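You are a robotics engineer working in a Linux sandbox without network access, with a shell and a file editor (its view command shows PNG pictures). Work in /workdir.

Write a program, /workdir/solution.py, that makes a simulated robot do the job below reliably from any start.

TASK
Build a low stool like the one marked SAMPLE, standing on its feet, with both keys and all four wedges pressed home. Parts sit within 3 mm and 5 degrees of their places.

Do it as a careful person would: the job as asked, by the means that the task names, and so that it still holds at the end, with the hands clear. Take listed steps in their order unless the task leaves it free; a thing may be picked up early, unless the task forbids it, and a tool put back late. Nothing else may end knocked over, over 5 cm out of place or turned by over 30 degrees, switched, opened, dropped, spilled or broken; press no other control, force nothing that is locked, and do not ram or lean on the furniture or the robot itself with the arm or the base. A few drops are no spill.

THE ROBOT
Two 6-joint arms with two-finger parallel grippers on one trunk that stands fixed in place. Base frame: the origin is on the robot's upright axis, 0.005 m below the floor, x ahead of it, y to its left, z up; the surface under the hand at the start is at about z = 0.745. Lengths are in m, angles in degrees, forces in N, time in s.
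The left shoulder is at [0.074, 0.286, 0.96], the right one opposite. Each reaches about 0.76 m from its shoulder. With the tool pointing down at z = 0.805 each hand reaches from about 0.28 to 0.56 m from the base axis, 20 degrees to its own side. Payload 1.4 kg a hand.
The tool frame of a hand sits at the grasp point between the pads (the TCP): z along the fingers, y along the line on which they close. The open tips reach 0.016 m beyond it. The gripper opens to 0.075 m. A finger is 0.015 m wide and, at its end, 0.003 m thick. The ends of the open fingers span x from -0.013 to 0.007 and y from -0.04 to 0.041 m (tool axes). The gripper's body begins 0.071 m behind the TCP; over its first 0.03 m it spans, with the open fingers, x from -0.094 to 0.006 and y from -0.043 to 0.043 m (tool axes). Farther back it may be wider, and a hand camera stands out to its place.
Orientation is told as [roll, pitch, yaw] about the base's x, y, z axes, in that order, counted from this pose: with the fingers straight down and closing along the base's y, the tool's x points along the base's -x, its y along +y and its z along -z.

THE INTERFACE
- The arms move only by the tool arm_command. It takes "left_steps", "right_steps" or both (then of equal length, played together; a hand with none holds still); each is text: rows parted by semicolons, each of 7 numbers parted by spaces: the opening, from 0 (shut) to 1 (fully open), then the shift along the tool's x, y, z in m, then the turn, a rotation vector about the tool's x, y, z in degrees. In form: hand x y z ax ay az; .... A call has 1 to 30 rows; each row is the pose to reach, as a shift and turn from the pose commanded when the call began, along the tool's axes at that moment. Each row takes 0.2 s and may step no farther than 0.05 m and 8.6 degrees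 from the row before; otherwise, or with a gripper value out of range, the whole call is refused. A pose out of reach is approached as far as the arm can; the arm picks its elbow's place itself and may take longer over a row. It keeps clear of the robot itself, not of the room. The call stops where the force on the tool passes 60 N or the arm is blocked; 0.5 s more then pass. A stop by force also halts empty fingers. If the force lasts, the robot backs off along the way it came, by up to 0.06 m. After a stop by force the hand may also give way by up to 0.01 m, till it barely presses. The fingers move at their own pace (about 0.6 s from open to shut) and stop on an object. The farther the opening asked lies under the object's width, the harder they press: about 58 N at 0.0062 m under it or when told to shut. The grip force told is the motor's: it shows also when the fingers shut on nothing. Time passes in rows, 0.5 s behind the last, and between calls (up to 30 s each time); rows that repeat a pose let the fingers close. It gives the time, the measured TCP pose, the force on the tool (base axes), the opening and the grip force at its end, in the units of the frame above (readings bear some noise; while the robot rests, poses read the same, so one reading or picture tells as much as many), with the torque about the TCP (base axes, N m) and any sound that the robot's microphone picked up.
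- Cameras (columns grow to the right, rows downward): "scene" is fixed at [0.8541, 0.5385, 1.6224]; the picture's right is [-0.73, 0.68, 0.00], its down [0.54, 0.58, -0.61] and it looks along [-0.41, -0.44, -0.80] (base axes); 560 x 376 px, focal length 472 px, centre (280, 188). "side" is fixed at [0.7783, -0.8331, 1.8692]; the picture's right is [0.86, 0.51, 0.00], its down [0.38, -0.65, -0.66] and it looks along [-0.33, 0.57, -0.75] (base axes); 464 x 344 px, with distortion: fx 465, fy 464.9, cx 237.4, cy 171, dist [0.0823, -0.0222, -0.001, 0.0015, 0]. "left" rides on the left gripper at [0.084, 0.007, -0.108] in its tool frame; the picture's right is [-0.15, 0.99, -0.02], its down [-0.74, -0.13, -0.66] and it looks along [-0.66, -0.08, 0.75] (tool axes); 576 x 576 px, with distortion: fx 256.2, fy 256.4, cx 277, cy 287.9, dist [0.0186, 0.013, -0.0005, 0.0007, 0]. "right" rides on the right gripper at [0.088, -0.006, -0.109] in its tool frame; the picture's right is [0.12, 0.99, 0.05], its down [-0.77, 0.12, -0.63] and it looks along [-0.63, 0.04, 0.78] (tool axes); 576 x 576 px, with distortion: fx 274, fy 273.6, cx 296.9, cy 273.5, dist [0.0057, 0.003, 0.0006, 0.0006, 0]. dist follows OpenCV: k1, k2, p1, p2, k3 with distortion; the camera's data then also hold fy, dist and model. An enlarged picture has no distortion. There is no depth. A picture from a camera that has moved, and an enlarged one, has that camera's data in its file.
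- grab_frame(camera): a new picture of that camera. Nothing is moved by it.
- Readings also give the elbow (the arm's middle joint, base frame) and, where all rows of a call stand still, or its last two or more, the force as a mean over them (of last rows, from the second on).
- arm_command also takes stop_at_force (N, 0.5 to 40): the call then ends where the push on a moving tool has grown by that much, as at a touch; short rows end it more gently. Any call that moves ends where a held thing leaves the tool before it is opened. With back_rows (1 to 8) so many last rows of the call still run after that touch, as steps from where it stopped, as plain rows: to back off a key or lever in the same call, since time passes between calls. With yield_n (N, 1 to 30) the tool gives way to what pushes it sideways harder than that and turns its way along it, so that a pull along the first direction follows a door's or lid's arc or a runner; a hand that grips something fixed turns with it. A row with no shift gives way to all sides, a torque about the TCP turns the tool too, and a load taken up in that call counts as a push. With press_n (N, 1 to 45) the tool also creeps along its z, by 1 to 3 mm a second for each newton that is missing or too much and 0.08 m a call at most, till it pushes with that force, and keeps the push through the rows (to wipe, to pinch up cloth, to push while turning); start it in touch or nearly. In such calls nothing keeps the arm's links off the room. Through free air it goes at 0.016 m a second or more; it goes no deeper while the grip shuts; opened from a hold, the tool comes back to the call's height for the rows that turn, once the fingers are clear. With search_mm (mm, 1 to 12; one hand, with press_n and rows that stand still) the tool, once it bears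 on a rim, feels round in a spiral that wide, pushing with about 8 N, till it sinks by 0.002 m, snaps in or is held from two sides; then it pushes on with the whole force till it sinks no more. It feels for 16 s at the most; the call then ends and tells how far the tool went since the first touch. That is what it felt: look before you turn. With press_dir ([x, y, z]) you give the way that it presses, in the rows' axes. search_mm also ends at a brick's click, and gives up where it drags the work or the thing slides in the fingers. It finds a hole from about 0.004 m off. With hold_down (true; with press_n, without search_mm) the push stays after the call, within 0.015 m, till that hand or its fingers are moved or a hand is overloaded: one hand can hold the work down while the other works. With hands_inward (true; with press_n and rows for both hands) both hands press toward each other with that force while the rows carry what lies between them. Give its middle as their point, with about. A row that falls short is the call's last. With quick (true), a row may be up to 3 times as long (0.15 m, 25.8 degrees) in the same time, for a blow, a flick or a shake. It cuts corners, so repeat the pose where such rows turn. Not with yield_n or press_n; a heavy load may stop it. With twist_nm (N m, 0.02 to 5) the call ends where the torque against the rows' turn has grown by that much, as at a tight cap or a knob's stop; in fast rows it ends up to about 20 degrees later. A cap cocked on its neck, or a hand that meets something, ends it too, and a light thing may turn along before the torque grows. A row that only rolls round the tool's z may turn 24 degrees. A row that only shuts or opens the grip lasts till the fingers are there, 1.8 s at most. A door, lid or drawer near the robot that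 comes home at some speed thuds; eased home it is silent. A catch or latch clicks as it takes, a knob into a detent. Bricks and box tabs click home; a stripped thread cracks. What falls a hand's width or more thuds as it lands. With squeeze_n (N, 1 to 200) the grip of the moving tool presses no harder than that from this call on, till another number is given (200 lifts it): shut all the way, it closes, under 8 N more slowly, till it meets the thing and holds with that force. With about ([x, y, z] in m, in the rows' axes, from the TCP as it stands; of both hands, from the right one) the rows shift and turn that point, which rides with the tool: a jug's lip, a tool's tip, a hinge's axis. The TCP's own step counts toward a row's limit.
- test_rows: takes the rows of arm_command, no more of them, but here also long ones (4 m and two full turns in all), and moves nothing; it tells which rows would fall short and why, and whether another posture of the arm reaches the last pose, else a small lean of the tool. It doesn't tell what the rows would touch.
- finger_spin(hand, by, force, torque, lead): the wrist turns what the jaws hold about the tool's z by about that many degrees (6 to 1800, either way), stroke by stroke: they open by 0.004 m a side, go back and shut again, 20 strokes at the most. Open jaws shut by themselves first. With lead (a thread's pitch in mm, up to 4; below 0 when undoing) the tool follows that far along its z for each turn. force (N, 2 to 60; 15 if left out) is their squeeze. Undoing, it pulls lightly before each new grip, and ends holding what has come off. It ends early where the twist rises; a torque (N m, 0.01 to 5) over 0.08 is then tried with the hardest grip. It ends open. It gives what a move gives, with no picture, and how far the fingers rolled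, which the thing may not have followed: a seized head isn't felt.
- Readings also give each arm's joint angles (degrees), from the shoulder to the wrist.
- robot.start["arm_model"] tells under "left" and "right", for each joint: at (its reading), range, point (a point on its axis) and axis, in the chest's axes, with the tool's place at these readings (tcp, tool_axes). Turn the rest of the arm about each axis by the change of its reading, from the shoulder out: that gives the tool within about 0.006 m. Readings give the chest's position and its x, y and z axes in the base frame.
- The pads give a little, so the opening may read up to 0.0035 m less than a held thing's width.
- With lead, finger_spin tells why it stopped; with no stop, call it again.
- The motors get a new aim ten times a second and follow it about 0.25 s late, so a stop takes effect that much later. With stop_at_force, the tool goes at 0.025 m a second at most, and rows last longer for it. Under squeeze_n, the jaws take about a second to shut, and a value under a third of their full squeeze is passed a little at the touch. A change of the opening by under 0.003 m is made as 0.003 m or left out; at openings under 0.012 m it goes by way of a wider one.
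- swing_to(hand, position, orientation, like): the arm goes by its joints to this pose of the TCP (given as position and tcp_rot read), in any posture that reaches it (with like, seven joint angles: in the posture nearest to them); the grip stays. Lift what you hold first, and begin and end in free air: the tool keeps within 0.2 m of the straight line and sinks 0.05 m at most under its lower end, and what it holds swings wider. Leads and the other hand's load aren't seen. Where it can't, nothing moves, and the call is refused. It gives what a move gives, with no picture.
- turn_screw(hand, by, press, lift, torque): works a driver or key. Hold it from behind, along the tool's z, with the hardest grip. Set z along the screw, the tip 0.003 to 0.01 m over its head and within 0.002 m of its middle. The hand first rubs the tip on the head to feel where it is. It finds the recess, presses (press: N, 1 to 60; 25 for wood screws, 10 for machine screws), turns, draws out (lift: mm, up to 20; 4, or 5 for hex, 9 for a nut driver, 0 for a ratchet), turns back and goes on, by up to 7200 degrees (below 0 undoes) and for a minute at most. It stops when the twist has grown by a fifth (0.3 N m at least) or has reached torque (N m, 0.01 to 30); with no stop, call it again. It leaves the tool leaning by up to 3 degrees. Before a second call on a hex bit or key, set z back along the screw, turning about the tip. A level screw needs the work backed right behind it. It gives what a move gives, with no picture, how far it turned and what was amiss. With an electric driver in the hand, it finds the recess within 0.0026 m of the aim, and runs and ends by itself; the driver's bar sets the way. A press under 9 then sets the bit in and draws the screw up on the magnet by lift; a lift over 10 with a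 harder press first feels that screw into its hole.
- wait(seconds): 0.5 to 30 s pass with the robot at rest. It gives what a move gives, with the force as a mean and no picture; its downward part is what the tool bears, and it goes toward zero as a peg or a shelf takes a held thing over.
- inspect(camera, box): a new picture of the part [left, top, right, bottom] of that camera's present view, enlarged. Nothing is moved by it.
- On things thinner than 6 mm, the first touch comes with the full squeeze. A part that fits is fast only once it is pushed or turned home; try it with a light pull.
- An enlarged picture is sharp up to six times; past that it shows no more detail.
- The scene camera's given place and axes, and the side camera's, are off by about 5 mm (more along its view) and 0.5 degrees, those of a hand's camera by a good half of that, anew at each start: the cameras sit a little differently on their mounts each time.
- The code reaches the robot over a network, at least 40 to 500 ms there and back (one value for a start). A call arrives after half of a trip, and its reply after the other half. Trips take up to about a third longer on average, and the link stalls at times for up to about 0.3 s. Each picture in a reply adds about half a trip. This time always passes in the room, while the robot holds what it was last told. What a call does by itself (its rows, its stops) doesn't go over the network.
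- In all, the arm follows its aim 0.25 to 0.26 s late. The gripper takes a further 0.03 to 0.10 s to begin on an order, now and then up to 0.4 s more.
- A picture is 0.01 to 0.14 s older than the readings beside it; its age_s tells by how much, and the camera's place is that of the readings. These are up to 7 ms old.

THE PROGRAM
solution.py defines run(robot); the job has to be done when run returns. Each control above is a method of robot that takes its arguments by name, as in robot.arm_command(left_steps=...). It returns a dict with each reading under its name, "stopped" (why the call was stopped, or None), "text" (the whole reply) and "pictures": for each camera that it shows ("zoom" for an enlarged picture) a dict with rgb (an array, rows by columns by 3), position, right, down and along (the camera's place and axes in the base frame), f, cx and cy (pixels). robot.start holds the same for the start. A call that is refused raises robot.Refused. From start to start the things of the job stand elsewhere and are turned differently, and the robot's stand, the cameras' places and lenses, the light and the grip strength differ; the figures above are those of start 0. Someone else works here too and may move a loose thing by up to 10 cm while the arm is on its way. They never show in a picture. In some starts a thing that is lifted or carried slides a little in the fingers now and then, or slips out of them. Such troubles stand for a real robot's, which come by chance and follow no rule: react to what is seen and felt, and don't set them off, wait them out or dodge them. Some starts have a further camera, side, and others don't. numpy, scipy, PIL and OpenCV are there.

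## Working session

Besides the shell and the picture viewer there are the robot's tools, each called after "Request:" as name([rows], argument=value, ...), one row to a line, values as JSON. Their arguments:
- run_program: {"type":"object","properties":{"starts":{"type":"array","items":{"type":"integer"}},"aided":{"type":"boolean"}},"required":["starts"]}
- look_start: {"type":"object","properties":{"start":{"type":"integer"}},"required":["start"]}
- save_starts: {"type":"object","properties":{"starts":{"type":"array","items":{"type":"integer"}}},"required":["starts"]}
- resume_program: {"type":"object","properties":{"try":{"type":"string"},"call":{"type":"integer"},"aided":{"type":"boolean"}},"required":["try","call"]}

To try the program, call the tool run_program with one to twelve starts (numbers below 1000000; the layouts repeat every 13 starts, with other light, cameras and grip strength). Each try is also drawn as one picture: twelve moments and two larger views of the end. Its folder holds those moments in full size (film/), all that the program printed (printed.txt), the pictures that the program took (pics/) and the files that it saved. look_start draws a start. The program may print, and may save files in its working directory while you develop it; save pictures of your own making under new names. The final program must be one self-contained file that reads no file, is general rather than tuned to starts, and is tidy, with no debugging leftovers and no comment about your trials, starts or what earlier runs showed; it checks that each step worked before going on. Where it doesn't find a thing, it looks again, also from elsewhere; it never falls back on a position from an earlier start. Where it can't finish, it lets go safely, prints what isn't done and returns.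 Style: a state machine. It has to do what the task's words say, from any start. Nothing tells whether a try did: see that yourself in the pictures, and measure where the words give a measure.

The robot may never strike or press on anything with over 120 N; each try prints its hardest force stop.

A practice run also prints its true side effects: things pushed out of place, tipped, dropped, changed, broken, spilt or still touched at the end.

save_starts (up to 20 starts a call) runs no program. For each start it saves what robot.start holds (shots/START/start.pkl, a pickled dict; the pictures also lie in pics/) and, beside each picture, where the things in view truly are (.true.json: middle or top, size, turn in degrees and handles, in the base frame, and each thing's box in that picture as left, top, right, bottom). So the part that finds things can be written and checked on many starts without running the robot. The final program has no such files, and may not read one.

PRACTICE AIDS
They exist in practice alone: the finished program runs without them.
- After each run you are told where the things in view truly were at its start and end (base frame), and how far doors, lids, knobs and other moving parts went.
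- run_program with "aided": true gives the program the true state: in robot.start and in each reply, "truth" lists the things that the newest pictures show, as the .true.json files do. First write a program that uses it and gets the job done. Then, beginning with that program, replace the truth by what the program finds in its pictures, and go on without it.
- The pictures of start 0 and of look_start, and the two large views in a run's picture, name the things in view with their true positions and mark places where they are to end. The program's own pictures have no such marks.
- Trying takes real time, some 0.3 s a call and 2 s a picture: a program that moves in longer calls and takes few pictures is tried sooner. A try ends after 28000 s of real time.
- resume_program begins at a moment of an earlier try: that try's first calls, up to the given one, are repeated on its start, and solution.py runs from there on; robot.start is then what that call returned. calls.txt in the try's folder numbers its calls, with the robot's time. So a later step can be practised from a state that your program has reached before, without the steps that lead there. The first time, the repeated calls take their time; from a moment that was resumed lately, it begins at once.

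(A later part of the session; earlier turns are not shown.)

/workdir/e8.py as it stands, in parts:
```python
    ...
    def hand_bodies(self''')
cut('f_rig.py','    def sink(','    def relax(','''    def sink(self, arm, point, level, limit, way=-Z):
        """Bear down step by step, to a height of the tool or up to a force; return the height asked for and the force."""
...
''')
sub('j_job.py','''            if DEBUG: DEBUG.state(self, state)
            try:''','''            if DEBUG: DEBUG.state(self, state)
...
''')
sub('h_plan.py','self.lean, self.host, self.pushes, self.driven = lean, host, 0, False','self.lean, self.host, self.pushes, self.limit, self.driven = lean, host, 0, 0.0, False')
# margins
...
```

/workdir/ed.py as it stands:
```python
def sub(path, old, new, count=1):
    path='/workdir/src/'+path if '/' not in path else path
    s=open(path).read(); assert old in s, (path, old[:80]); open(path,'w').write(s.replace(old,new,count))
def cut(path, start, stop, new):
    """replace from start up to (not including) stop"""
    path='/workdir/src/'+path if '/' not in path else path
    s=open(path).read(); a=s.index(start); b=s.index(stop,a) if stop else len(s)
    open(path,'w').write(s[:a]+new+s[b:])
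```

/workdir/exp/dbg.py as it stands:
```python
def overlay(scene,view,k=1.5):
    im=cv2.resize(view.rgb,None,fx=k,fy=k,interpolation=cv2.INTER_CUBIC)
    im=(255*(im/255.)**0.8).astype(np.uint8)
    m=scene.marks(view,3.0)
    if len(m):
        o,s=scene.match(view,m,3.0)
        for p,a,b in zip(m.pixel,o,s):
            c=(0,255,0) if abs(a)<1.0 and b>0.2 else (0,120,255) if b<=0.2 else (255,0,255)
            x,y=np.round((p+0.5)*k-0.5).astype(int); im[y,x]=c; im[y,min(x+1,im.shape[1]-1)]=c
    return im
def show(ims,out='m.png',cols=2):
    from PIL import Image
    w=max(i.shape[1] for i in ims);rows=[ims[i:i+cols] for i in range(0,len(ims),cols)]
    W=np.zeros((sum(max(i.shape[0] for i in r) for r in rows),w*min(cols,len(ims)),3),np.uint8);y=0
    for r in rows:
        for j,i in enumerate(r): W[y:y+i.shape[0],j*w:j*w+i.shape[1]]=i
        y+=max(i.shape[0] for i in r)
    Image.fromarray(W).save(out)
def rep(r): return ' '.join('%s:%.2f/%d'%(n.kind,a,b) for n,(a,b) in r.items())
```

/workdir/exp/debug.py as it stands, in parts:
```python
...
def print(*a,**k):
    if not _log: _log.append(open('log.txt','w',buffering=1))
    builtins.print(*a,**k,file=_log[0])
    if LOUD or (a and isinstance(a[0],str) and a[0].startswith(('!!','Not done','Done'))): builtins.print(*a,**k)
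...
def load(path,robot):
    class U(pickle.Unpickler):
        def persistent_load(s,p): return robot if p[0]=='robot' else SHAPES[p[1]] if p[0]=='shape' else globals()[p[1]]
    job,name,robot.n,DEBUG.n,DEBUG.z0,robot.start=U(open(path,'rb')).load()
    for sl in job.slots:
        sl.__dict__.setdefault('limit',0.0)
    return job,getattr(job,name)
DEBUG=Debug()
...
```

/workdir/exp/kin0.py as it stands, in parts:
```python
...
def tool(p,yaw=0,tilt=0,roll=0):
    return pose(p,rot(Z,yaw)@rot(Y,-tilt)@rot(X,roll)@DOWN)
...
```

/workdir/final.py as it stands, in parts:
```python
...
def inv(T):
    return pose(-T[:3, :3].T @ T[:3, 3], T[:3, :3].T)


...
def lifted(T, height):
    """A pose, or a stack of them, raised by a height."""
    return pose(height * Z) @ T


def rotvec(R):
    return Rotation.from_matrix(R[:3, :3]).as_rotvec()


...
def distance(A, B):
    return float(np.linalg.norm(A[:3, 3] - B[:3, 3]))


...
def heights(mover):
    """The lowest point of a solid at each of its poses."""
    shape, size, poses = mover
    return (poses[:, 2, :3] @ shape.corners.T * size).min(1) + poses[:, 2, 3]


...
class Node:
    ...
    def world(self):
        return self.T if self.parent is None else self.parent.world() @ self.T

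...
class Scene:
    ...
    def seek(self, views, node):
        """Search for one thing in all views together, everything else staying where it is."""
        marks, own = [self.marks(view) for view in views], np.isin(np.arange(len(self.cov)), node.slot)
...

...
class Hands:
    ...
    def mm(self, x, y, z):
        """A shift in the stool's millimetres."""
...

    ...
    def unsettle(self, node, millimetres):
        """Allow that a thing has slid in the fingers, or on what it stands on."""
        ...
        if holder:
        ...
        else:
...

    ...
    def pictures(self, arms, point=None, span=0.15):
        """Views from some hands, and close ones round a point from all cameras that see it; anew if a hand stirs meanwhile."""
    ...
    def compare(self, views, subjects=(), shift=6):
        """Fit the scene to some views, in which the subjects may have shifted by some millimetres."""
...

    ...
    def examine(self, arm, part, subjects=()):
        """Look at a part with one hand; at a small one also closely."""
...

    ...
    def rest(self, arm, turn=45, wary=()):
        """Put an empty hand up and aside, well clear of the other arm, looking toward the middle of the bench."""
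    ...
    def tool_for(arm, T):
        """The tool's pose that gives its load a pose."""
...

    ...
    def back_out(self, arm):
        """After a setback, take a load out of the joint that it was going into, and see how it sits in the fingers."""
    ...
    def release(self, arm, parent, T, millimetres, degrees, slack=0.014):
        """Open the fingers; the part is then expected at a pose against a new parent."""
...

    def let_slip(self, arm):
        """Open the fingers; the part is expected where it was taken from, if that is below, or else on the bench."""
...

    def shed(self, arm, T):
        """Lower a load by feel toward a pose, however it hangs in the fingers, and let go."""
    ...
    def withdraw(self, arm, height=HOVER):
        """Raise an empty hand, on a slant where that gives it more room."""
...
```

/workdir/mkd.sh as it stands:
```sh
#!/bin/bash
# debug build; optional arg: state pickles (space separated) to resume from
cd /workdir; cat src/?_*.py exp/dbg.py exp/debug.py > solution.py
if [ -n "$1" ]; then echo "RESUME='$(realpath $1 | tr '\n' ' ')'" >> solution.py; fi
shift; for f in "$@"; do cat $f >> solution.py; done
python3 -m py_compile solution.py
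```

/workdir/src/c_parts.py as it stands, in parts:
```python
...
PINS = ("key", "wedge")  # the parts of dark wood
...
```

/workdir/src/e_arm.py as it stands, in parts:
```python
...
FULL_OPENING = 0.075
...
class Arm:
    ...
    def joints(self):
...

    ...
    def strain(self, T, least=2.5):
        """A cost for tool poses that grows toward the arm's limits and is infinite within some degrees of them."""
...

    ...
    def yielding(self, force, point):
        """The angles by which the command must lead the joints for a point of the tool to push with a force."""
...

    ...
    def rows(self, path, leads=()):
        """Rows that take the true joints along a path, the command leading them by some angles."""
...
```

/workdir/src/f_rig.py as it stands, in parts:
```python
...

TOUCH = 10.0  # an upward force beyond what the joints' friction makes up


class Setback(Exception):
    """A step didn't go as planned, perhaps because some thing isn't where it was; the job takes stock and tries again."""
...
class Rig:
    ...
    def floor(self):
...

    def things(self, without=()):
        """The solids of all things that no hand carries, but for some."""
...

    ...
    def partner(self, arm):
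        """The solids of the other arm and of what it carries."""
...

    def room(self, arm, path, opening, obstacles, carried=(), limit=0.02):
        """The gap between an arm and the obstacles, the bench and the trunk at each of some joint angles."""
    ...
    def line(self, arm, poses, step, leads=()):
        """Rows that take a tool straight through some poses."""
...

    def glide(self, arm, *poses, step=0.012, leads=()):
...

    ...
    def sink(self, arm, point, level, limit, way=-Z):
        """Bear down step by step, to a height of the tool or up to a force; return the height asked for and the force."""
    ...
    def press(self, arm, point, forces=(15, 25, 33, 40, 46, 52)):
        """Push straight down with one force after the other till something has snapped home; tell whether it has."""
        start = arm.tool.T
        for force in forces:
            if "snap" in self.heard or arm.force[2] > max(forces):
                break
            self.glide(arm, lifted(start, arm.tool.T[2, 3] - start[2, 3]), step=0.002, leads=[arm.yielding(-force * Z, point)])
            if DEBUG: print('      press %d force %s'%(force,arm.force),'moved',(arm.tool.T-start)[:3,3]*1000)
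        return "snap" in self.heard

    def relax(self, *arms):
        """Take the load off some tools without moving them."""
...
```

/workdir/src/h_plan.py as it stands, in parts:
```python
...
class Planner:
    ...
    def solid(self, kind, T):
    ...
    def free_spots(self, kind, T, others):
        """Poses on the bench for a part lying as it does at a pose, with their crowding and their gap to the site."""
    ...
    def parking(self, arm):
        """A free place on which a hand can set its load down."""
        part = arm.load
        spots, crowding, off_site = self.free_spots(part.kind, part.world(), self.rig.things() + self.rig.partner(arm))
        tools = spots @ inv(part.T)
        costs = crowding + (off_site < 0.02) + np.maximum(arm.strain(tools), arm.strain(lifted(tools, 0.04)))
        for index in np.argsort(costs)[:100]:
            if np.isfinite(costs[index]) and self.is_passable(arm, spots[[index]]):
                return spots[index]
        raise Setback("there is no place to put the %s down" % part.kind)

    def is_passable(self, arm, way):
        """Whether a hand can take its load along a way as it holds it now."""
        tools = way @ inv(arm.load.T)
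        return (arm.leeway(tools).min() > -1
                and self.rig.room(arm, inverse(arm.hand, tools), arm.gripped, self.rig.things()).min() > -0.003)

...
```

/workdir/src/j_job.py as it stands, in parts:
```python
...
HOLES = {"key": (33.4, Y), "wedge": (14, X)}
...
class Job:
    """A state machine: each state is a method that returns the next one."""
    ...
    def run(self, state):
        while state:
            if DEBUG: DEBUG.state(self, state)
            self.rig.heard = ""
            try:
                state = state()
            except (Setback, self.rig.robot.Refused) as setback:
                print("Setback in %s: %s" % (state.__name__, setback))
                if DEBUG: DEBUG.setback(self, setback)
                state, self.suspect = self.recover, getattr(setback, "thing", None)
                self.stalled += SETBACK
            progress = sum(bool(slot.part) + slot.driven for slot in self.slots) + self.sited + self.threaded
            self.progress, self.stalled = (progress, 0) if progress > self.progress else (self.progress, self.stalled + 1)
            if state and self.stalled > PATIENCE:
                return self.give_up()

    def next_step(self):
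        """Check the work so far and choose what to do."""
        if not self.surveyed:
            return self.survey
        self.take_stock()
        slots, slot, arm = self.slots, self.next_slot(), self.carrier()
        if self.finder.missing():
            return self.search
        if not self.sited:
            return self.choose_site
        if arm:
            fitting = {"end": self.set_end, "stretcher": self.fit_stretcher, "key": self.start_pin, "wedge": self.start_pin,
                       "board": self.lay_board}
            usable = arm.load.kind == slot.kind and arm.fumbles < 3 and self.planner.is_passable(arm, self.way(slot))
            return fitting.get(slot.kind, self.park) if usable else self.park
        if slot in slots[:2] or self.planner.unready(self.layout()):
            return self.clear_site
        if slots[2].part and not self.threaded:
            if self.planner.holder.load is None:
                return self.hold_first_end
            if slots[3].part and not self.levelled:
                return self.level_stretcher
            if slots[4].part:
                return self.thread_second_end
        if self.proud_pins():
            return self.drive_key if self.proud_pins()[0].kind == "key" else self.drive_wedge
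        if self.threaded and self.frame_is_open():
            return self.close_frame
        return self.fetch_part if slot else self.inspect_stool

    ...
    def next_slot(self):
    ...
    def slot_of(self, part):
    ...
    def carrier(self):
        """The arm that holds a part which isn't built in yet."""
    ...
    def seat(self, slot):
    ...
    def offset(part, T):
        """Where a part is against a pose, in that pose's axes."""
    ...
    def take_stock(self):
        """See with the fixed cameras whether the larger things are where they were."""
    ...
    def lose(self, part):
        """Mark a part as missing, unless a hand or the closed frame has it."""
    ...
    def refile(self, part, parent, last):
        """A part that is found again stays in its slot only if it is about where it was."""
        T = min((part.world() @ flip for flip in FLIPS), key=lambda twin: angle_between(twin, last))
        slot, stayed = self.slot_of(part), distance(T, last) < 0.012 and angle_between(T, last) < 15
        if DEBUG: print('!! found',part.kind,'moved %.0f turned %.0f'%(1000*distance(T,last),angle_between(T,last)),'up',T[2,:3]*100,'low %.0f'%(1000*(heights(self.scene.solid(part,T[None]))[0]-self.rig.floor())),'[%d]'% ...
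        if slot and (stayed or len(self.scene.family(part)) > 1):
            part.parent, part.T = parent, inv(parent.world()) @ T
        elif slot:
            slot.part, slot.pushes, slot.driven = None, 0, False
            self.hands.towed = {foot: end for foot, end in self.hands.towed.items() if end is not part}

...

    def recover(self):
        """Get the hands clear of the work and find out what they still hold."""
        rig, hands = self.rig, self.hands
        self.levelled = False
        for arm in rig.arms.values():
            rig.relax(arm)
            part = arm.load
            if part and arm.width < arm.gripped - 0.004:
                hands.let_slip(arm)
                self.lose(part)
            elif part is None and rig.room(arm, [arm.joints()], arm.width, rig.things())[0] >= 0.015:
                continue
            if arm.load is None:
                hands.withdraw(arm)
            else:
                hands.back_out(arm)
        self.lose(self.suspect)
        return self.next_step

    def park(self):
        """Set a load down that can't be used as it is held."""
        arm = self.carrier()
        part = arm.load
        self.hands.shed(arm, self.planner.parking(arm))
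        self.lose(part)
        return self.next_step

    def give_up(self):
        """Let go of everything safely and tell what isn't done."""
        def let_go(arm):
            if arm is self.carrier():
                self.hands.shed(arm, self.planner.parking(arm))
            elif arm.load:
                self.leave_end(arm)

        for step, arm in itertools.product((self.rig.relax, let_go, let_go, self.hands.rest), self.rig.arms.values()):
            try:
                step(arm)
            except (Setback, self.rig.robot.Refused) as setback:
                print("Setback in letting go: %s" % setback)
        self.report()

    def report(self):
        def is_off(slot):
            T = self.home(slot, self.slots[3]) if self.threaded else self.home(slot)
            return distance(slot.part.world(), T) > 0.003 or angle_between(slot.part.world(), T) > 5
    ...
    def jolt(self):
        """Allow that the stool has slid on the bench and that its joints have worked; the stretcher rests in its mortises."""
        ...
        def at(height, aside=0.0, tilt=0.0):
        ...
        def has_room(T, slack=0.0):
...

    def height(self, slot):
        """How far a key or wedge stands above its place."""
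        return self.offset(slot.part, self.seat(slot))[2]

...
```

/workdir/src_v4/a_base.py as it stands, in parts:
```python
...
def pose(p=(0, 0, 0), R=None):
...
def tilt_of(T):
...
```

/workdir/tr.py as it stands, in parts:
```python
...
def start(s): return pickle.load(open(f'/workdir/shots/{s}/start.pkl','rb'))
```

```bash
cd /workdir && cat > e9.py <<'EOF'
from ed import *
sub('j_job.py','''            self.rig.heard = ""
            try:''','''            try:''')
cut('j_job.py','''            if arm.load is None:
                hands.withdraw(arm)
            else:
                hands.back_out(arm)''','''        self.lose(self.suspect)''','''            if arm.load is None:
                hands.withdraw(arm)
            elif part.kind in PINS and (self.slot_of(part) or self.has_entered(arm)):
                self.leave_pin(arm)
            else:
                hands.back_out(arm)
''')
cut('j_job.py','''        def let_go(arm):''','''            try:
                step(arm)''','''        def let_go(arm):
            if arm is self.carrier():
                self.hands.shed(arm, self.planner.parking(arm))
            elif arm.load:
                (self.leave_pin if arm.load.kind in PINS else self.leave_end)(arm)

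        def retire(arm):
            if arm.load is None:
                self.hands.rest(arm)

        for step, arm in itertools.product((self.free_hand, let_go, let_go, retire), self.rig.arms.values()):
''')
cut('j_job.py','''    def recover(self):''','''    def park(self):''','''    def recover(self):
        self.levelled = False
        for arm in self.rig.arms.values():
            self.free_hand(arm)
        self.lose(self.suspect)
        return self.next_step

    def free_hand(self, arm):
        """Find out what a hand still holds, and get it clear of the work."""
        rig, hands, part = self.rig, self.hands, arm.load
        rig.relax(arm)
        if part is None:
            if rig.room(arm, [arm.joints()], arm.width, rig.things())[0] < 0.015:
                hands.withdraw(arm)
        elif arm.width < arm.gripped - 0.004:
            hands.let_slip(arm)
            self.lose(part)
            hands.withdraw(arm)
        elif part.kind in PINS and (self.slot_of(part) or self.has_entered(arm)):
            self.leave_pin(arm)
        else:
            hands.back_out(arm)

''')
cut('j_job.py','''            rig.relax(arm)
            self.jolt()
            hands.unsettle(pin, 0.5)''','''    def height(self''','''            rig.relax(arm)
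            if self.has_entered(arm):
                break
        else:
            raise Setback("the %s doesn't go into its hole" % slot.kind)
        levels = range(27, 5 if slot.kind == "key" else -1, -3)
        deepest = min(itertools.takewhile(lambda height: has_room(at(height - 1), 0.008), levels), default=27)
        rig.sink(arm, mouth, hands.tool_for(arm, at(deepest))[2, 3], 22 if slot.kind == "key" else 6)
        if deepest == 0:
            rig.press(arm, mouth)
        rig.relax(arm)
        self.leave_pin(arm)
        return self.next_step

    def has_entered(self, arm):
        """See whether the key or wedge in a hand has entered the next hole; then it is built in and mustn't be pulled."""
        hands, slot, pin = self.hands, self.next_slot(), arm.load

        def mouth():
            return self.seat(slot) @ hands.mm(0, 0, HOLES[pin.kind][0])

        if slot.kind == pin.kind and distance(pin.world(), mouth()) < 0.04:
            self.jolt()
            hands.unsettle(pin, 0.5)
            hands.compare(hands.pictures([arm], mouth()[:3, 3]), [slot.host.part, pin])
            *aside, height = self.offset(pin, mouth())
            if DEBUG: print('   seen',self.offset(pin, mouth())*1000,arm.force)
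            if height < -0.0012 and math.hypot(*aside) < 0.008 or "snap" in self.rig.heard:
                slot.part = pin
        return slot.part is pin

    def leave_pin(self, arm):
        hands, planner, pin = self.hands, self.planner, arm.load
        self.slot_of(pin).driven = "snap" in self.rig.heard
        hands.release(arm, planner.stool, inv(planner.site) @ pin.world(), (1, 0.5, 1.5), (1.5, 2, 1), 0.01)
        hands.withdraw(arm, 0.03)
        self.jolt()
        hands.examine(arm, pin)
        if DEBUG: print('   pin',self.offset(pin, self.seat(self.slot_of(pin)))*1000,np.degrees(rotvec(inv(self.seat(self.slot_of(pin)))@pin.world())))

''')
sub('j_job.py','''        self.take_stock()
        slots, slot, arm =''','''        self.rig.heard = ""
        self.take_stock()
        slots, slot, arm =''')
sub('f_rig.py','''            if "snap" in self.heard or arm.force[2] > max(forces):
                break
            self.glide(arm, lifted(start, arm.tool.T[2, 3] - start[2, 3]), step=0.002, leads=[arm.yielding(-force * Z, point)])
''','''            lead = arm.yielding(-force * Z, point)
            if "snap" in self.heard or arm.force[2] > max(forces) or np.abs(lead).max() > MOST_LEAD:
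                break
            self.glide(arm, lifted(start, arm.tool.T[2, 3] - start[2, 3]), step=0.002, leads=[lead])
''')
sub('f_rig.py',"""'moved',(arm.tool.T-start)[:3,3]*1000)""","""'moved',(arm.tool.T-start)[:3,3]*1000,'lead',lead)""")
sub('f_rig.py','''friction makes up
''','''friction makes up
MOST_LEAD = 15.0  # degrees by which a command may lead a joint before the wrist gives out
''')
cut('h_plan.py','''        """A free place on which a hand can set its load down."""''','''    def is_passable''','''        """A free place on which a hand can set its load down as it lay; failing that, the one that it came from."""
        part = arm.load
        spots, crowding, off_site = self.free_spots(part.kind, arm.source, self.rig.things() + self.rig.partner(arm))
        tools = spots @ inv(part.T)
        costs = crowding + (off_site < 0.02) + np.maximum(arm.strain(tools), arm.strain(lifted(tools, 0.04)))
        usable = (index for index in np.argsort(costs)[:100] if np.isfinite(costs[index]))
        return next((spots[index] for index in usable if self.is_passable(arm, spots[[index]])), arm.source)

''')
EOF
python3 e9.py && ./mkd.sh runs/044_start15/state_781.pkl && python3 lint.py; grep -n "heard" src/*.py
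```

```text
unused var fit {'cams'}
src/f_rig.py:57:        self.heard = ""
src/f_rig.py:216:        self.heard += str(reply.get("heard", ""))
src/f_rig.py:292:            if "snap" in self.heard or arm.force[2] > max(forces) or np.abs(lead).max() > MOST_LEAD:
src/f_rig.py:296:        return "snap" in self.heard
src/j_job.py:50:        self.rig.heard = ""
src/j_job.py:574:            if height < -0.0012 and math.hypot(*aside) < 0.008 or "snap" in self.rig.heard:
src/j_job.py:580:        self.slot_of(pin).driven = "snap" in self.rig.heard
```

```bash
cd /workdir && cat src/g_find.py
```

```text
# ----------------------------------------------------------------------------
# Finding things
# ----------------------------------------------------------------------------

# Where the racks hold their parts, in millimetres from the rack's middle on the bench.
RACKED = {"end rack": [("end", (x, 0, 22)) for x in (-40, 40)],
          "key rack": [("key", (x, 27.5, 4)) for x in (-25, 35)] + [("wedge", (x, -27.5, 8)) for x in (-72, -24, 24, 72)]}
KEY_RACK_PLACE = (15.5, -164, 0)
LOOSE = ("board", "board", "stretcher", "foot", "foot")
WORK_AREA = np.array([(0.15, -0.8), (1.15, 0.9)])
# How far first poses may be off, in millimetres and degrees.
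ON_BENCH = (8, 8, 0.01), (0.01, 0.01, 4)
FLAT = (3, 3, 0.01), (0.01, 0.01, 4)
ASKEW = 3, 6

Outline = collections.namedtuple("Outline", "T inner ring")


def scattered(points, count):
    """Some of the points, as far apart as they come."""
    chosen, gaps = [0], np.full(len(points), np.inf)
    while len(chosen) < min(count, len(points)):
        gaps = np.minimum(gaps, np.linalg.norm(points - points[chosen[-1]], axis=1))
        chosen.append(int(gaps.argmax()))
    return points[chosen]


def inner_points(shape, count):
    points = np.random.default_rng(0).uniform(shape.low, shape.high, (6000, 3))
    return scattered(points[shape.gap(points) < -min(0.003, shape.radius / 40)], count)


def make_outline(shape, scale):
    """How a shape stands over the origin, with points within it and pairs of points of which one is seen beside it."""
    T, (width, length, height) = lying_pose(shape, scale, np.eye(3)), (shape.high - shape.low) * scale
    x, y = width / 2 + 0.008, length / 2 + 0.008
    border = np.vstack([np.linspace(a, b, 40) for a, b in itertools.pairwise([(x, y), (-x, y), (-x, -y), (x, -y), (x, y)])])
    ring = scattered(border, 32)
    return Outline(T, apply(T, inner_points(shape, 60) * scale),
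                   np.array([np.column_stack([ring, np.full(len(ring), z)]) for z in (0, height)]))


class Finder:
    """Finds things by their outline in wood colour, then tests each find by its edges."""

    def __init__(self, rig):
        self.rig, self.scene = rig, rig.scene
        self.sample = self._add("sample", rig.bench)
        self.end_rack, self.key_rack = (self._add(kind, rig.bench) for kind in RACKED)
        self.parts = [self._add(kind, rig.bench) for kind in LOOSE]
        for rack in (self.end_rack, self.key_rack):
            self.parts += [self._add(kind, rack, place) for kind, place in RACKED[rack.kind]]

    def _add(self, kind, parent, place=(0, 0, 0)):
        T = pose(np.array(place) * self.scene.scale / 1000)
        return self.scene.add(Node(kind, parent, T, None, "rack" if kind in RACKED else "wood"), (1.5, 1.5, 0.5), 1)

    def show(self, root, present):
        for node in self.scene.family(root):
            node.shape = SHAPES[node.kind] if present else None

    def missing(self):
        return [node for node in (self.sample, self.end_rack, self.key_rack, *self.parts) if node.shape is None]

    def guesses(self, node, view, timber):
        """First poses for a thing that stands on the bench, as (score, pose)."""
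        scale = self.scene.scale
        if node is self.key_rack:
            beside = pose(np.array(KEY_RACK_PLACE) * scale / 1000)
            return [(1.0, self.end_rack.T @ flip @ beside) for flip in (np.eye(4), HALF_TURN) if self.end_rack.shape]
        return self.sweep(view, timber, make_outline(SHAPES["racked ends" if node is self.end_rack else node.kind], scale))

    def trial(self, views, node, T, spread):
        """How well a thing fits some views from a first pose on, and the scene's poses with it."""
        scene = self.scene
        before, cov, parent = scene.snapshot(), scene.cov.copy(), node.parent
        scene.reset(node, self.rig.bench, T, *spread, WORLD)
        self.show(node, True)
        report = scene.fit(views)
        shares, weights = np.array([report.get(member, (0, 0)) for member in scene.family(node)]).T
        after = scene.snapshot()
        self.show(node, False)
        scene.restore(before)
        scene.cov, node.parent = cov, parent
        return shares @ np.sqrt(weights) / (np.sqrt(weights).sum() + 1), after

    def find(self, view):
        """Look in a view for the missing things that stand on the bench, and pose those that are found."""
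        for group in ([self.sample], [self.end_rack], [self.key_rack], self.parts[:len(LOOSE)]):
            while self.find_one({node.kind: node for node in group if node.shape is None}.values(), view):
                pass

    def find_one(self, nodes, view):
        if not nodes:
            return False
        timber = self.timber(view)
        guesses = [(*guess, node) for node in nodes for guess in self.guesses(node, view, timber)]
        best = (0.5, None, None)
        for _, T, node in sorted(guesses, key=lambda guess: -guess[0])[:6]:
            best = max(best, (*self.trial([view], node, T, ON_BENCH), node), key=lambda option: option[0])
            if DEBUG>1: print('   ',node.kind,round(_,2),T[:2,3].round(3),round(yaw_of(T)),'best',round(best[0],2))
            if best[0] > 0.7:
                break
        _, poses, node = best
        if node:
            self.scene.restore(poses)
            self.scene.reset(node, self.rig.bench, node.T, (80, 80, 0.01), (0.01, 0.01, 20), WORLD)
            self.show(node, True)
            self.scene.measure(view, node)
            self.scene.loosen(node, (1.5, 1.5, 0), (0, 0, 1), WORLD)
        return node is not None

    def stray_wood(self, view, kind):
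        """Places on the bench where a view shows wood that no known thing accounts for, as (area, point)."""
        mask = cv2.morphologyEx(np.uint8(self.timber(view, kind in PINS) > 0.3), cv2.MORPH_OPEN, np.ones((3, 3), np.uint8))
        _, _, stats, centres = cv2.connectedComponentsWithStats(mask)
        camera = view.camera.world()
        rays = view.rays(centres[1:]) @ camera[:3, :3].T
        depths = (self.rig.floor() + 0.015 - camera[2, 3]) / np.minimum(rays[:, 2], -0.01)
        points, areas = camera[:3, 3] + depths[:, None] * rays, stats[1:, cv2.CC_STAT_AREA] * (depths / view.focal[0]) ** 2
        return [(area, point) for area, point in zip(areas, points)
                if area > 0.25 * SHAPES[kind].radius * min(SHAPES[kind].radius, 0.03)
                and np.all((WORK_AREA[0] < point[:2]) & (point[:2] < WORK_AREA[1]))]

    def tumble(self, kind, views, point):
        """Poses near a point, turned in any way, at which a part lies within the stray wood of all views; best first."""
        shape, scale, floor, random = SHAPES[kind], self.scene.scale, self.rig.floor(), np.random.default_rng(0)
        cloud, radius = (inner_points(shape, 48) - shape.middle) * scale, shape.radius * scale
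        timbers = [self.timber(view, kind in PINS) for view in views]

        def shade(points):
            return np.mean([lookup(timber, view.project(apply(inv(view.camera.world()), points)))
                            for view, timber in zip(views, timbers)], axis=0)

        def rate(places, turns):
            points = cloud @ turns.transpose(0, 2, 1) + places[:, None]
            return shade(points).mean(1) - 20 * np.maximum(floor - points[..., 2].min(1), 0)

        places = random.uniform(-0.06, 0.06, (40000, 3)) + (*point[:2], max(point[2] - 0.04, floor + 0.06))
        places = random.choice(places[np.argsort(-shade(places[:, None])[:, 0])[:200]], 20000)
        turns = Rotation.from_quat(random.normal(size=(len(places), 4))).as_matrix()
        best = np.argsort(-rate(places, turns))[:60]
        places, turns = places[best], turns[best]
        for stride in np.geomspace(0.3, 0.015, 40):
            steps = stride * random.normal(size=(len(places), 20, 6)) * (np.arange(20) > 0)[:, None]
            places = (places[:, None] + 0.5 * radius * steps[..., :3]).reshape(-1, 3)
            turns = np.repeat(turns, 20, axis=0) @ turned(steps[..., 3:].reshape(-1, 3) * (0.5 + np.ptp(cloud, axis=0) / radius))
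            scores = rate(places, turns).reshape(-1, 20)
            best = scores.argmax(1) + 20 * np.arange(len(scores))
            places, turns = places[best], turns[best]
        found = []
        for index in np.argsort(-scores.max(1)):
            T = pose(places[index] - floor * Z, turns[index]) @ pose(-shape.middle * scale)
            for twin in (plainest(kind, scale, twin) for twin in (T, T @ half_turn(kind, scale, Y))):
                if scores[index].max() > 0.15 and all(distance(twin, U) > radius / 4 or angle_between(twin, U) > 25 for U in found):
                    found.append(twin)
                    if DEBUG>1: print('    tumble %.2f'%scores[index].max(),places[index]*1000,twin[2,:3]*100)
        return found

    def find_fallen(self, part, outlines, views, point):
        """Look for a part near a point, however it lies: by its outline in some views and its edges in the present ones."""
        scale, kind = self.scene.scale, part.kind
        starts = [(inv(self.rig.bench.T) @ part.world(), ASKEW)]
        for T in self.tumble(kind, outlines, point)[:6]:
            lie = lying_pose(SHAPES[kind], scale, RESTS[kind][rest_of(kind, T)])
            upright = T @ inv(lie)
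            if tilt_of(upright) < 25 and upright[2, 3] < 0.006:
                starts.append((flat_pose(*upright[:2, 3], 0, yaw_of(upright)) @ lie, FLAT))
            starts.append((T, ASKEW))
        best = (0.55, None, None)
        for T, spread in starts:
            share, poses = self.trial(views, part, T, spread)
            if DEBUG: print('    trial',spread is FLAT,'%.2f'%share,T[:3,3]*1000,poses[0][self.scene.nodes.index(part)][2,:3]*100)
            best = max(best, (share + 0.03 * (spread is FLAT), poses, spread), key=lambda option: option[0])
            if best[0] > 0.85:
                break
        _, poses, spread = best
        if poses:
            self.scene.restore(poses)
            self.scene.reset(part, self.rig.bench, part.T, *spread, WORLD)
            self.show(part, True)

    def near_edge(self, views):
        """The bench's edge toward the robot, as a pose on it whose y axis points inward. The racks stand square to it."""
        frame = self.key_rack.world() @ pose(SHAPES["key rack"].low * self.scene.scale * Y)
        along, inward = np.meshgrid(np.arange(-0.8, 0.1, 0.01), np.arange(0, -0.13, -0.002))
        points = apply(frame, np.dstack([along, inward, 0 * along]))
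        steps = []
        for view in views:
            pixels = view.project(apply(inv(view.camera.world()), points))
            free = view.inside(pixels, 8) & (self.scene.cast(view, pixels.reshape(-1, 2))[1] < 0).reshape(along.shape)
            colour = cv2.blur(lookup(view.colour, pixels), (1, 5))[:, free.all(0)] if free.all(0).any() else None
            if colour is not None:
                steps.append(np.linalg.norm(colour[6:] - colour[:-6], axis=2) / (colour[3:-3, :, 0] + 30))
        if not steps:
            return frame
        profile = np.minimum(np.hstack(steps), 0.3).mean(1)
        if DEBUG>1: print((profile*100).round().astype(int))
        first = np.flatnonzero(profile > 0.85 * profile.max())[0]
        return frame @ pose(inward[first + 3, 0] * Y) if profile.max() > 1.5 * np.median(profile) else frame

    def timber(self, view, dark=False):
        """A picture that is 1 on pale wood, or on dark, -1 off it and 0 where a known thing is in the way."""
        known = np.zeros(view.rgb.shape[:2], np.uint8)
        back = inv(view.camera.world())
        for node in self.scene.nodes:
            for piece in node.shape.pieces if node.shape and not (dark and node.stuff == "rack") else ():
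                points = apply(back @ node.world(), piece * self.scene.size_of(node))
                if points[:, 2].min() > 0.02:
                    cv2.fillConvexPoly(known, cv2.convexHull(view.project(points).round().astype(np.int32)), 1)
        rim = 2 * math.ceil(view.focal[0] / 500) + 1
        known = cv2.dilate(known, np.ones((rim, rim), np.uint8)) | (view.border == 0)
        rgb = cv2.GaussianBlur(view.rgb.astype(np.float32), (0, 0), 1.0) + 6
        woodiness = 2.2 * np.log(rgb[..., 0] / rgb[..., 1]) if dark else cv2.GaussianBlur(view.wood, (0, 0), 1.0)
        bench = view.project(apply(back, self._grid(0.01)))
        column, row = bench[view.inside(bench)].astype(int).T
        levels = woodiness[row, column][known[row, column] == 0]
        level = np.percentile(levels, 20 if dark else 35) if len(levels) else np.inf
        return np.float32(np.clip((woodiness - level - 0.42) / (0.12 if dark else 0.2), -1, 1) * (1 - known))

    def _grid(self, step):
        x, y = np.meshgrid(*(np.arange(low, high, step) for low, high in WORK_AREA.T))
        return np.column_stack([x.ravel(), y.ravel(), np.full(x.size, self.rig.floor())])

    def sweep(self, view, timber, outline):
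        """The likeliest poses on the bench for an outline, as (score, pose)."""
        back = inv(view.camera.world()).astype(np.float32)

        def shade(spots, points):
            local = apply(back, spots).astype(np.float32)[:, None] + (points @ back[:3, :3].T).astype(np.float32)
            return lookup(timber, view.project(local))

        def rate(spots, yaw):
            R = rot(Z, yaw)
            inner = shade(spots, outline.inner @ R.T)
            ring = np.minimum(*(shade(spots, level @ R.T) for level in outline.ring))
            return sum(values.sum(1) / (np.abs(values).sum(1) + 0.25 * values.shape[1]) for values in (inner, -ring)) / 1.6

        step = np.clip(np.ptp(outline.inner[:, :2], axis=0).min() / 3, 0.004, 0.012)
        spots = self._grid(step)
        core = outline.inner[np.argsort(np.linalg.norm(outline.inner[:, :2], axis=1))[:30:4]]
        spots = spots[shade(spots, core).max(1) > 0.5]
        if not len(spots):
            return []
        yaws = np.arange(0, 180, np.clip(np.degrees(1.3 * step / np.abs(outline.inner[:, :2]).max()), 4, 12))
        scores = np.array([rate(spots, yaw) for yaw in yaws])
        found = []
        while len(found) < 3 and scores.max() > 0.3:
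            turn_index, spot = np.unravel_index(scores.argmax(), scores.shape)
            found.append((scores.max(), flat_pose(*spots[spot] - self.rig.floor() * Z, yaws[turn_index]) @ outline.T))
            near = np.linalg.norm(spots - spots[spot], axis=1) < 3.5 * step
            scores[np.ix_(np.abs(wrap(yaws - yaws[turn_index], 180)) < 20, near)] = -1
        return found
```

```bash
cd /workdir && cat > e10.py <<'EOF'
from ed import *
cut('j_job.py','''    def has_entered(self, arm):''','''    def leave_pin''','''    def is_in_hole(self, pin, slack=0.0):
        """Whether a part is a key or wedge with its tip in the next hole, or within some slack of that."""
        slot = self.next_slot()
        if slot is None or slot.kind != pin.kind or pin.kind not in PINS:
            return False
        *aside, height = self.offset(pin, self.seat(slot) @ self.hands.mm(0, 0, HOLES[pin.kind][0]))
        if DEBUG: print('   seen',np.r_[aside,height]*1000)
        return height < slack - 0.0012 and math.hypot(*aside) < slack + 0.008 and tilt_of(pin.world()) < 30

    def has_entered(self, arm):
        """See whether a hand's load has entered the next hole; then it counts as built in and mustn't be pulled."""
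        hands, slot, pin = self.hands, self.next_slot(), arm.load
        if self.is_in_hole(pin, 0.02):
            self.jolt()
            hands.unsettle(pin, 0.5)
            hands.compare(hands.pictures([arm], pin.world()[:3, 3] + 0.006 * Z), [slot.host.part, pin])
            if self.is_in_hole(pin) or "snap" in self.rig.heard:
                slot.part = pin
        return self.slot_of(pin) is not None

''')
sub('j_job.py','''        elif arm.width < arm.gripped - 0.004:
            hands.let_slip(arm)
            self.lose(part)
            hands.withdraw(arm)
        elif part.kind in PINS and (self.slot_of(part) or self.has_entered(arm)):
            self.leave_pin(arm)
        else:
            hands.back_out(arm)''','''        elif part.kind in PINS and (self.slot_of(part) or (held and self.has_entered(arm))):
            self.leave_pin(arm)
        elif held:
            hands.back_out(arm)
        else:
            hands.let_slip(arm)
            self.lose(part)
            hands.withdraw(arm)''')
sub('j_job.py','''        rig.relax(arm)
        if part is None:
            if rig.room(''','''        rig.relax(arm)
        held = arm.width > arm.gripped - 0.004
        if part is None:
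            if rig.room(''')
sub('j_job.py','''        """A part that is found again stays in its slot only if it is about where it was."""
''','''        """A part that is found again stays in its slot only if it is about where it was; one that fell into its hole stays there."""
        if not self.slot_of(part) and self.is_in_hole(part):
            slot, parent = self.next_slot(), self.planner.stool
            slot.part, last = part, pose(part.world()[:3, 3], self.seat(slot)[:3, :3])
''')
EOF
python3 e10.py && ./mkd.sh runs/044_start15/state_781.pkl && python3 lint.py; sed -n 1,93p src/a_base.py | grep -A4 "def tilt_of"; head -3 runs/044_start15/calls.txt; tail -1 runs/044_start15/calls.txt
```

```text
unused var fit {'cams'}
def tilt_of(T):
    return math.degrees(math.acos(min(1.0, max(-1.0, T[2, 2]))))


def wrap(degrees, period=360.0):
1 1.9 s arm_command
2 4.0 s arm_command
3 4.3 s grab_frame
931 1470.6 s arm_command
```

```bash
cd /workdir && echo "MOST_LEAD=99" > exp/nolead.py && ./mkd.sh runs/044_start15/state_781.pkl exp/nolead.py
```

```text
(no output)
```

Request:
resume_program(try="044_start15", call=781, aided=true)

```text
start 15: the program ran to its end; ended at 1445 s after 117 calls; force stops 1, the hardest at 62 N; side effects: st seat0 on the floor; picture: runs/045_start15/film.png
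truly, at the start (base frame, m): stool stretcher middle [0.605, 0.14, 0.758], turned -99.0 degrees; stool end middle [0.622, -0.1, 0.81], turned -83.0 degrees; stool foot middle [0.477, 0.062, 0.748], turned 9.0 degrees; seat board middle [0.53, 0.407, 0.746], turned 35.0 degrees; tusk key middle [0.495, -0.144, 0.771], turned -83.0 degrees; stool end middle [0.631, -0.173, 0.81], turned -83.0 degrees; stool foot middle [0.385, 0.656, 0.748], turned -111.0 degrees; seat board middle [0.493, 0.553, 0.746], turned 12.0 degrees; tusk key middle [0.501, -0.2, 0.771], turned -83.0 degrees; tenon wedge middle [0.439, -0.107, 0.761], turned -83.0 degrees; tenon wedge middle [0.444, -0.152, 0.761], turned -83.0 degrees; tenon wedge middle [0.45, -0.196, 0.761], turned -83.0 degrees; tenon wedge middle [0.455, -0.24, 0.761], turned -83.0 degrees
truly, at the end (base frame, m): stool stretcher middle [0.515, 0.009, 0.817], turned 103.0 degrees; stool end middle [0.495, 0.095, 0.812], turned -77.0 degrees; stool foot middle [0.496, 0.091, 0.749], turned 103.0 degrees; seat board middle [0.019, 0.639, 0.006], turned 62.0 degrees; stool end middle [0.536, -0.078, 0.825], turned -76.0 degrees; stool foot middle [0.471, -0.055, 0.748], turned -76.0 degrees; seat board middle [0.546, 0.021, 0.877], turned -76.0 degrees; tusk key middle [0.488, -0.102, 0.762], turned 10.0 degrees; tenon wedge middle [0.405, 0.177, 0.739], turned -55.0 degrees; tenon wedge middle [0.382, 0.125, 0.739], turned -67.0 degrees; tenon wedge middle [0.448, -0.196, 0.761], turned -83.0 degrees; tenon wedge middle [0.455, -0.24, 0.761], turned -83.0 degrees
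!! lost board [783]
!! found board moved 403 turned 6 up [  0.  -0. 100.] low -0 [787]
!! lost board [789]
!! found board moved 32 turned 0 up [ -0.   0. 100.] low -0 [793]
!! lost board [795]
!! found board moved 684 turned 55 up [ -0.   0. 100.] low -0 [799]
!! lost wedge [824]
!! found wedge moved 44 turned 106 up [ -0.4   0.1 100. ] low 7 [849]
!! [851] no board can be brought to its place ['shift_part'] []
!! [857] no board can be brought to its place ['shift_part'] []
!! [863] no board can be brought to its place ['shift_part'] []
!! [869] no board can be brought to its place ['shift_part'] []
!! [875] no board can be brought to its place ['shift_part'] []
!! [881] no board can be brought to its place ['shift_part'] []
!! [887] no board can be brought to its place ['shift_part'] []
!! [893] no board can be brought to its place ['shift_part'] []
Not done; not built in: board, wedge; not in its place: foot, end.
```

```bash
cd /workdir; for d in runs/03[4-9]_* runs/04[0-4]_*; do f=$d/log.txt; [ -f $f ] || f=$d/printed.txt; awk -v d=${d#runs/} '/PLAN/{p=$2;n++} /held thing left/&&/>>/{o=o" SLIP:"p"#"n} /!! found/{o=o" found:"$3"/"$5} /!! \[/&&!/held thing/{k++; if(k<3) o=o" {"$3" "$4" "$5" "$6"}"} END{if(o) print d,n,o}' $f; done | cut -c1-200
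```

```text
034_start4 15  SLIP:board#15
039_start0 21  SLIP:foot#3 found:foot/1
039_start10 21  {the foot isn't where} found:foot/68
039_start11 21  {the foot isn't where} found:foot/64 {the wedge doesn't go}
039_start12 18  {the key doesn't go} {the key doesn't go}
039_start2 19  {the key doesn't go} {the key doesn't go}
039_start4 8  SLIP:foot#2 found:foot/5 {the foot isn't where} found:foot/89 {the end doesn't go} found:end/2 found:end/1
039_start7 20  SLIP:foot#4 found:foot/12 {the key doesn't go} {the key doesn't go}
039_start9 21  SLIP:foot#3 found:foot/19 {the key isn't where} {the stretcher isn't where}
041_start12 10  {the stretcher isn't where} {the stretcher isn't where} found:key/40
042_start7 6  {the key isn't where} found:key/1
043_start15 8  {no key can be} {no key can be}
043_start18 18  {the board isn't where} found:board/82
043_start21 18  {the stretcher isn't where} found:stretcher/96
044_start15 11  SLIP:wedge#9 found:wedge/276 {stopped in row 3} {the end isn't where} SLIP:wedge#11
```

```bash
cd /workdir && cat exp/stopkeys.py; cat > exp/inject.py <<'EOF'


import fcntl,inspect as _ins
def _pop():
    with open('/workdir/cases.txt','r+') as f:
        fcntl.flock(f,fcntl.LOCK_EX); L=f.read().split('\n'); f.seek(0); f.truncate(); f.write('\n'.join(L[1:])); return L[0]
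CASES=[]; JOB=[]
_play=Rig.play
def play(self,plans,hold=0,**o):
    job=JOB[0] if JOB else None
    if job and CASES and job.carrier() in plans and len(plans)==1:
        arm=job.carrier(); slot,where,frac=CASES[0]; names=[f.function for f in _ins.stack(0)]
        ns=job.next_slot()
        ok=job.slots.index(ns)==slot and ns.kind==arm.load.kind and {'lift':'fetch' in names and 'glide' in names,'travel':'carry' in names and 'travel' in names,'lineup':'line_up' in names,'stop':'bring' in names and 'line_up' not in names}[where]
        if ok:
            CASES.pop(0); rows=plans[arm]; _play(self,{arm:rows[:max(1,int(len(rows)*frac))]},0)
            print('!! INJECT',slot,arm.load.kind,where,frac,'height %.0f'%(1000*(heights(self.scene.solid(arm.load,arm.load.world()[None]))[0]-self.floor())),'[%d]'%self.robot.n)
            if where!='stop':
                arm.grip=(arm.gripped+0.004)/FULL_OPENING; _play(self,{arm:[(arm.aim,arm.lean)]},4)
                arm.grip=0; _play(self,{arm:[(arm.aim,arm.lean)]},4)
            arm.aim=arm.q
            raise Setback('injected')
    return _play(self,plans,hold,**o)
Rig.play=play
_next=Job.next_step
def next_step(self):
    if not JOB:
        JOB.append(self); line=_pop(); print('!! CASE',line)
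        for c in line.split(';'):
            a,b,f=c.split(); CASES.append((int(a),b,float(f)))
        JOB.append(CASES[-1][0])
    st=_next(self)
    if not CASES and st.__name__=='fetch_part' and self.slots.index(self.next_slot())>max(JOB[1],4*(JOB[1]>1)):
        print('!! recovered [%d]'%self.rig.robot.n); return None
    return st
Job.next_step=next_step
EOF
cat > cases.txt <<'EOF'
2 lift 1.0;3 lift 1.0;5 lift 1.0
2 travel 0.4;5 travel 0.5
0 travel 0.4;4 lift 0.9;5 stop 1.0
4 travel 0.6
3 travel 0.5;5 lineup 1.0
1 travel 0.5;2 lineup 1.0;3 lineup 1.0
EOF
./mkd.sh "" exp/inject.py
```

```text
_ns=Job.fetch_part
def fetch_part(self):
    if self.next_slot().kind=='board':
        print('!! keys',[round(1000*self.height(s),1) for s in self.slots[5:7]]); return None
    return _ns(self)
Job.fetch_part=fetch_part
```

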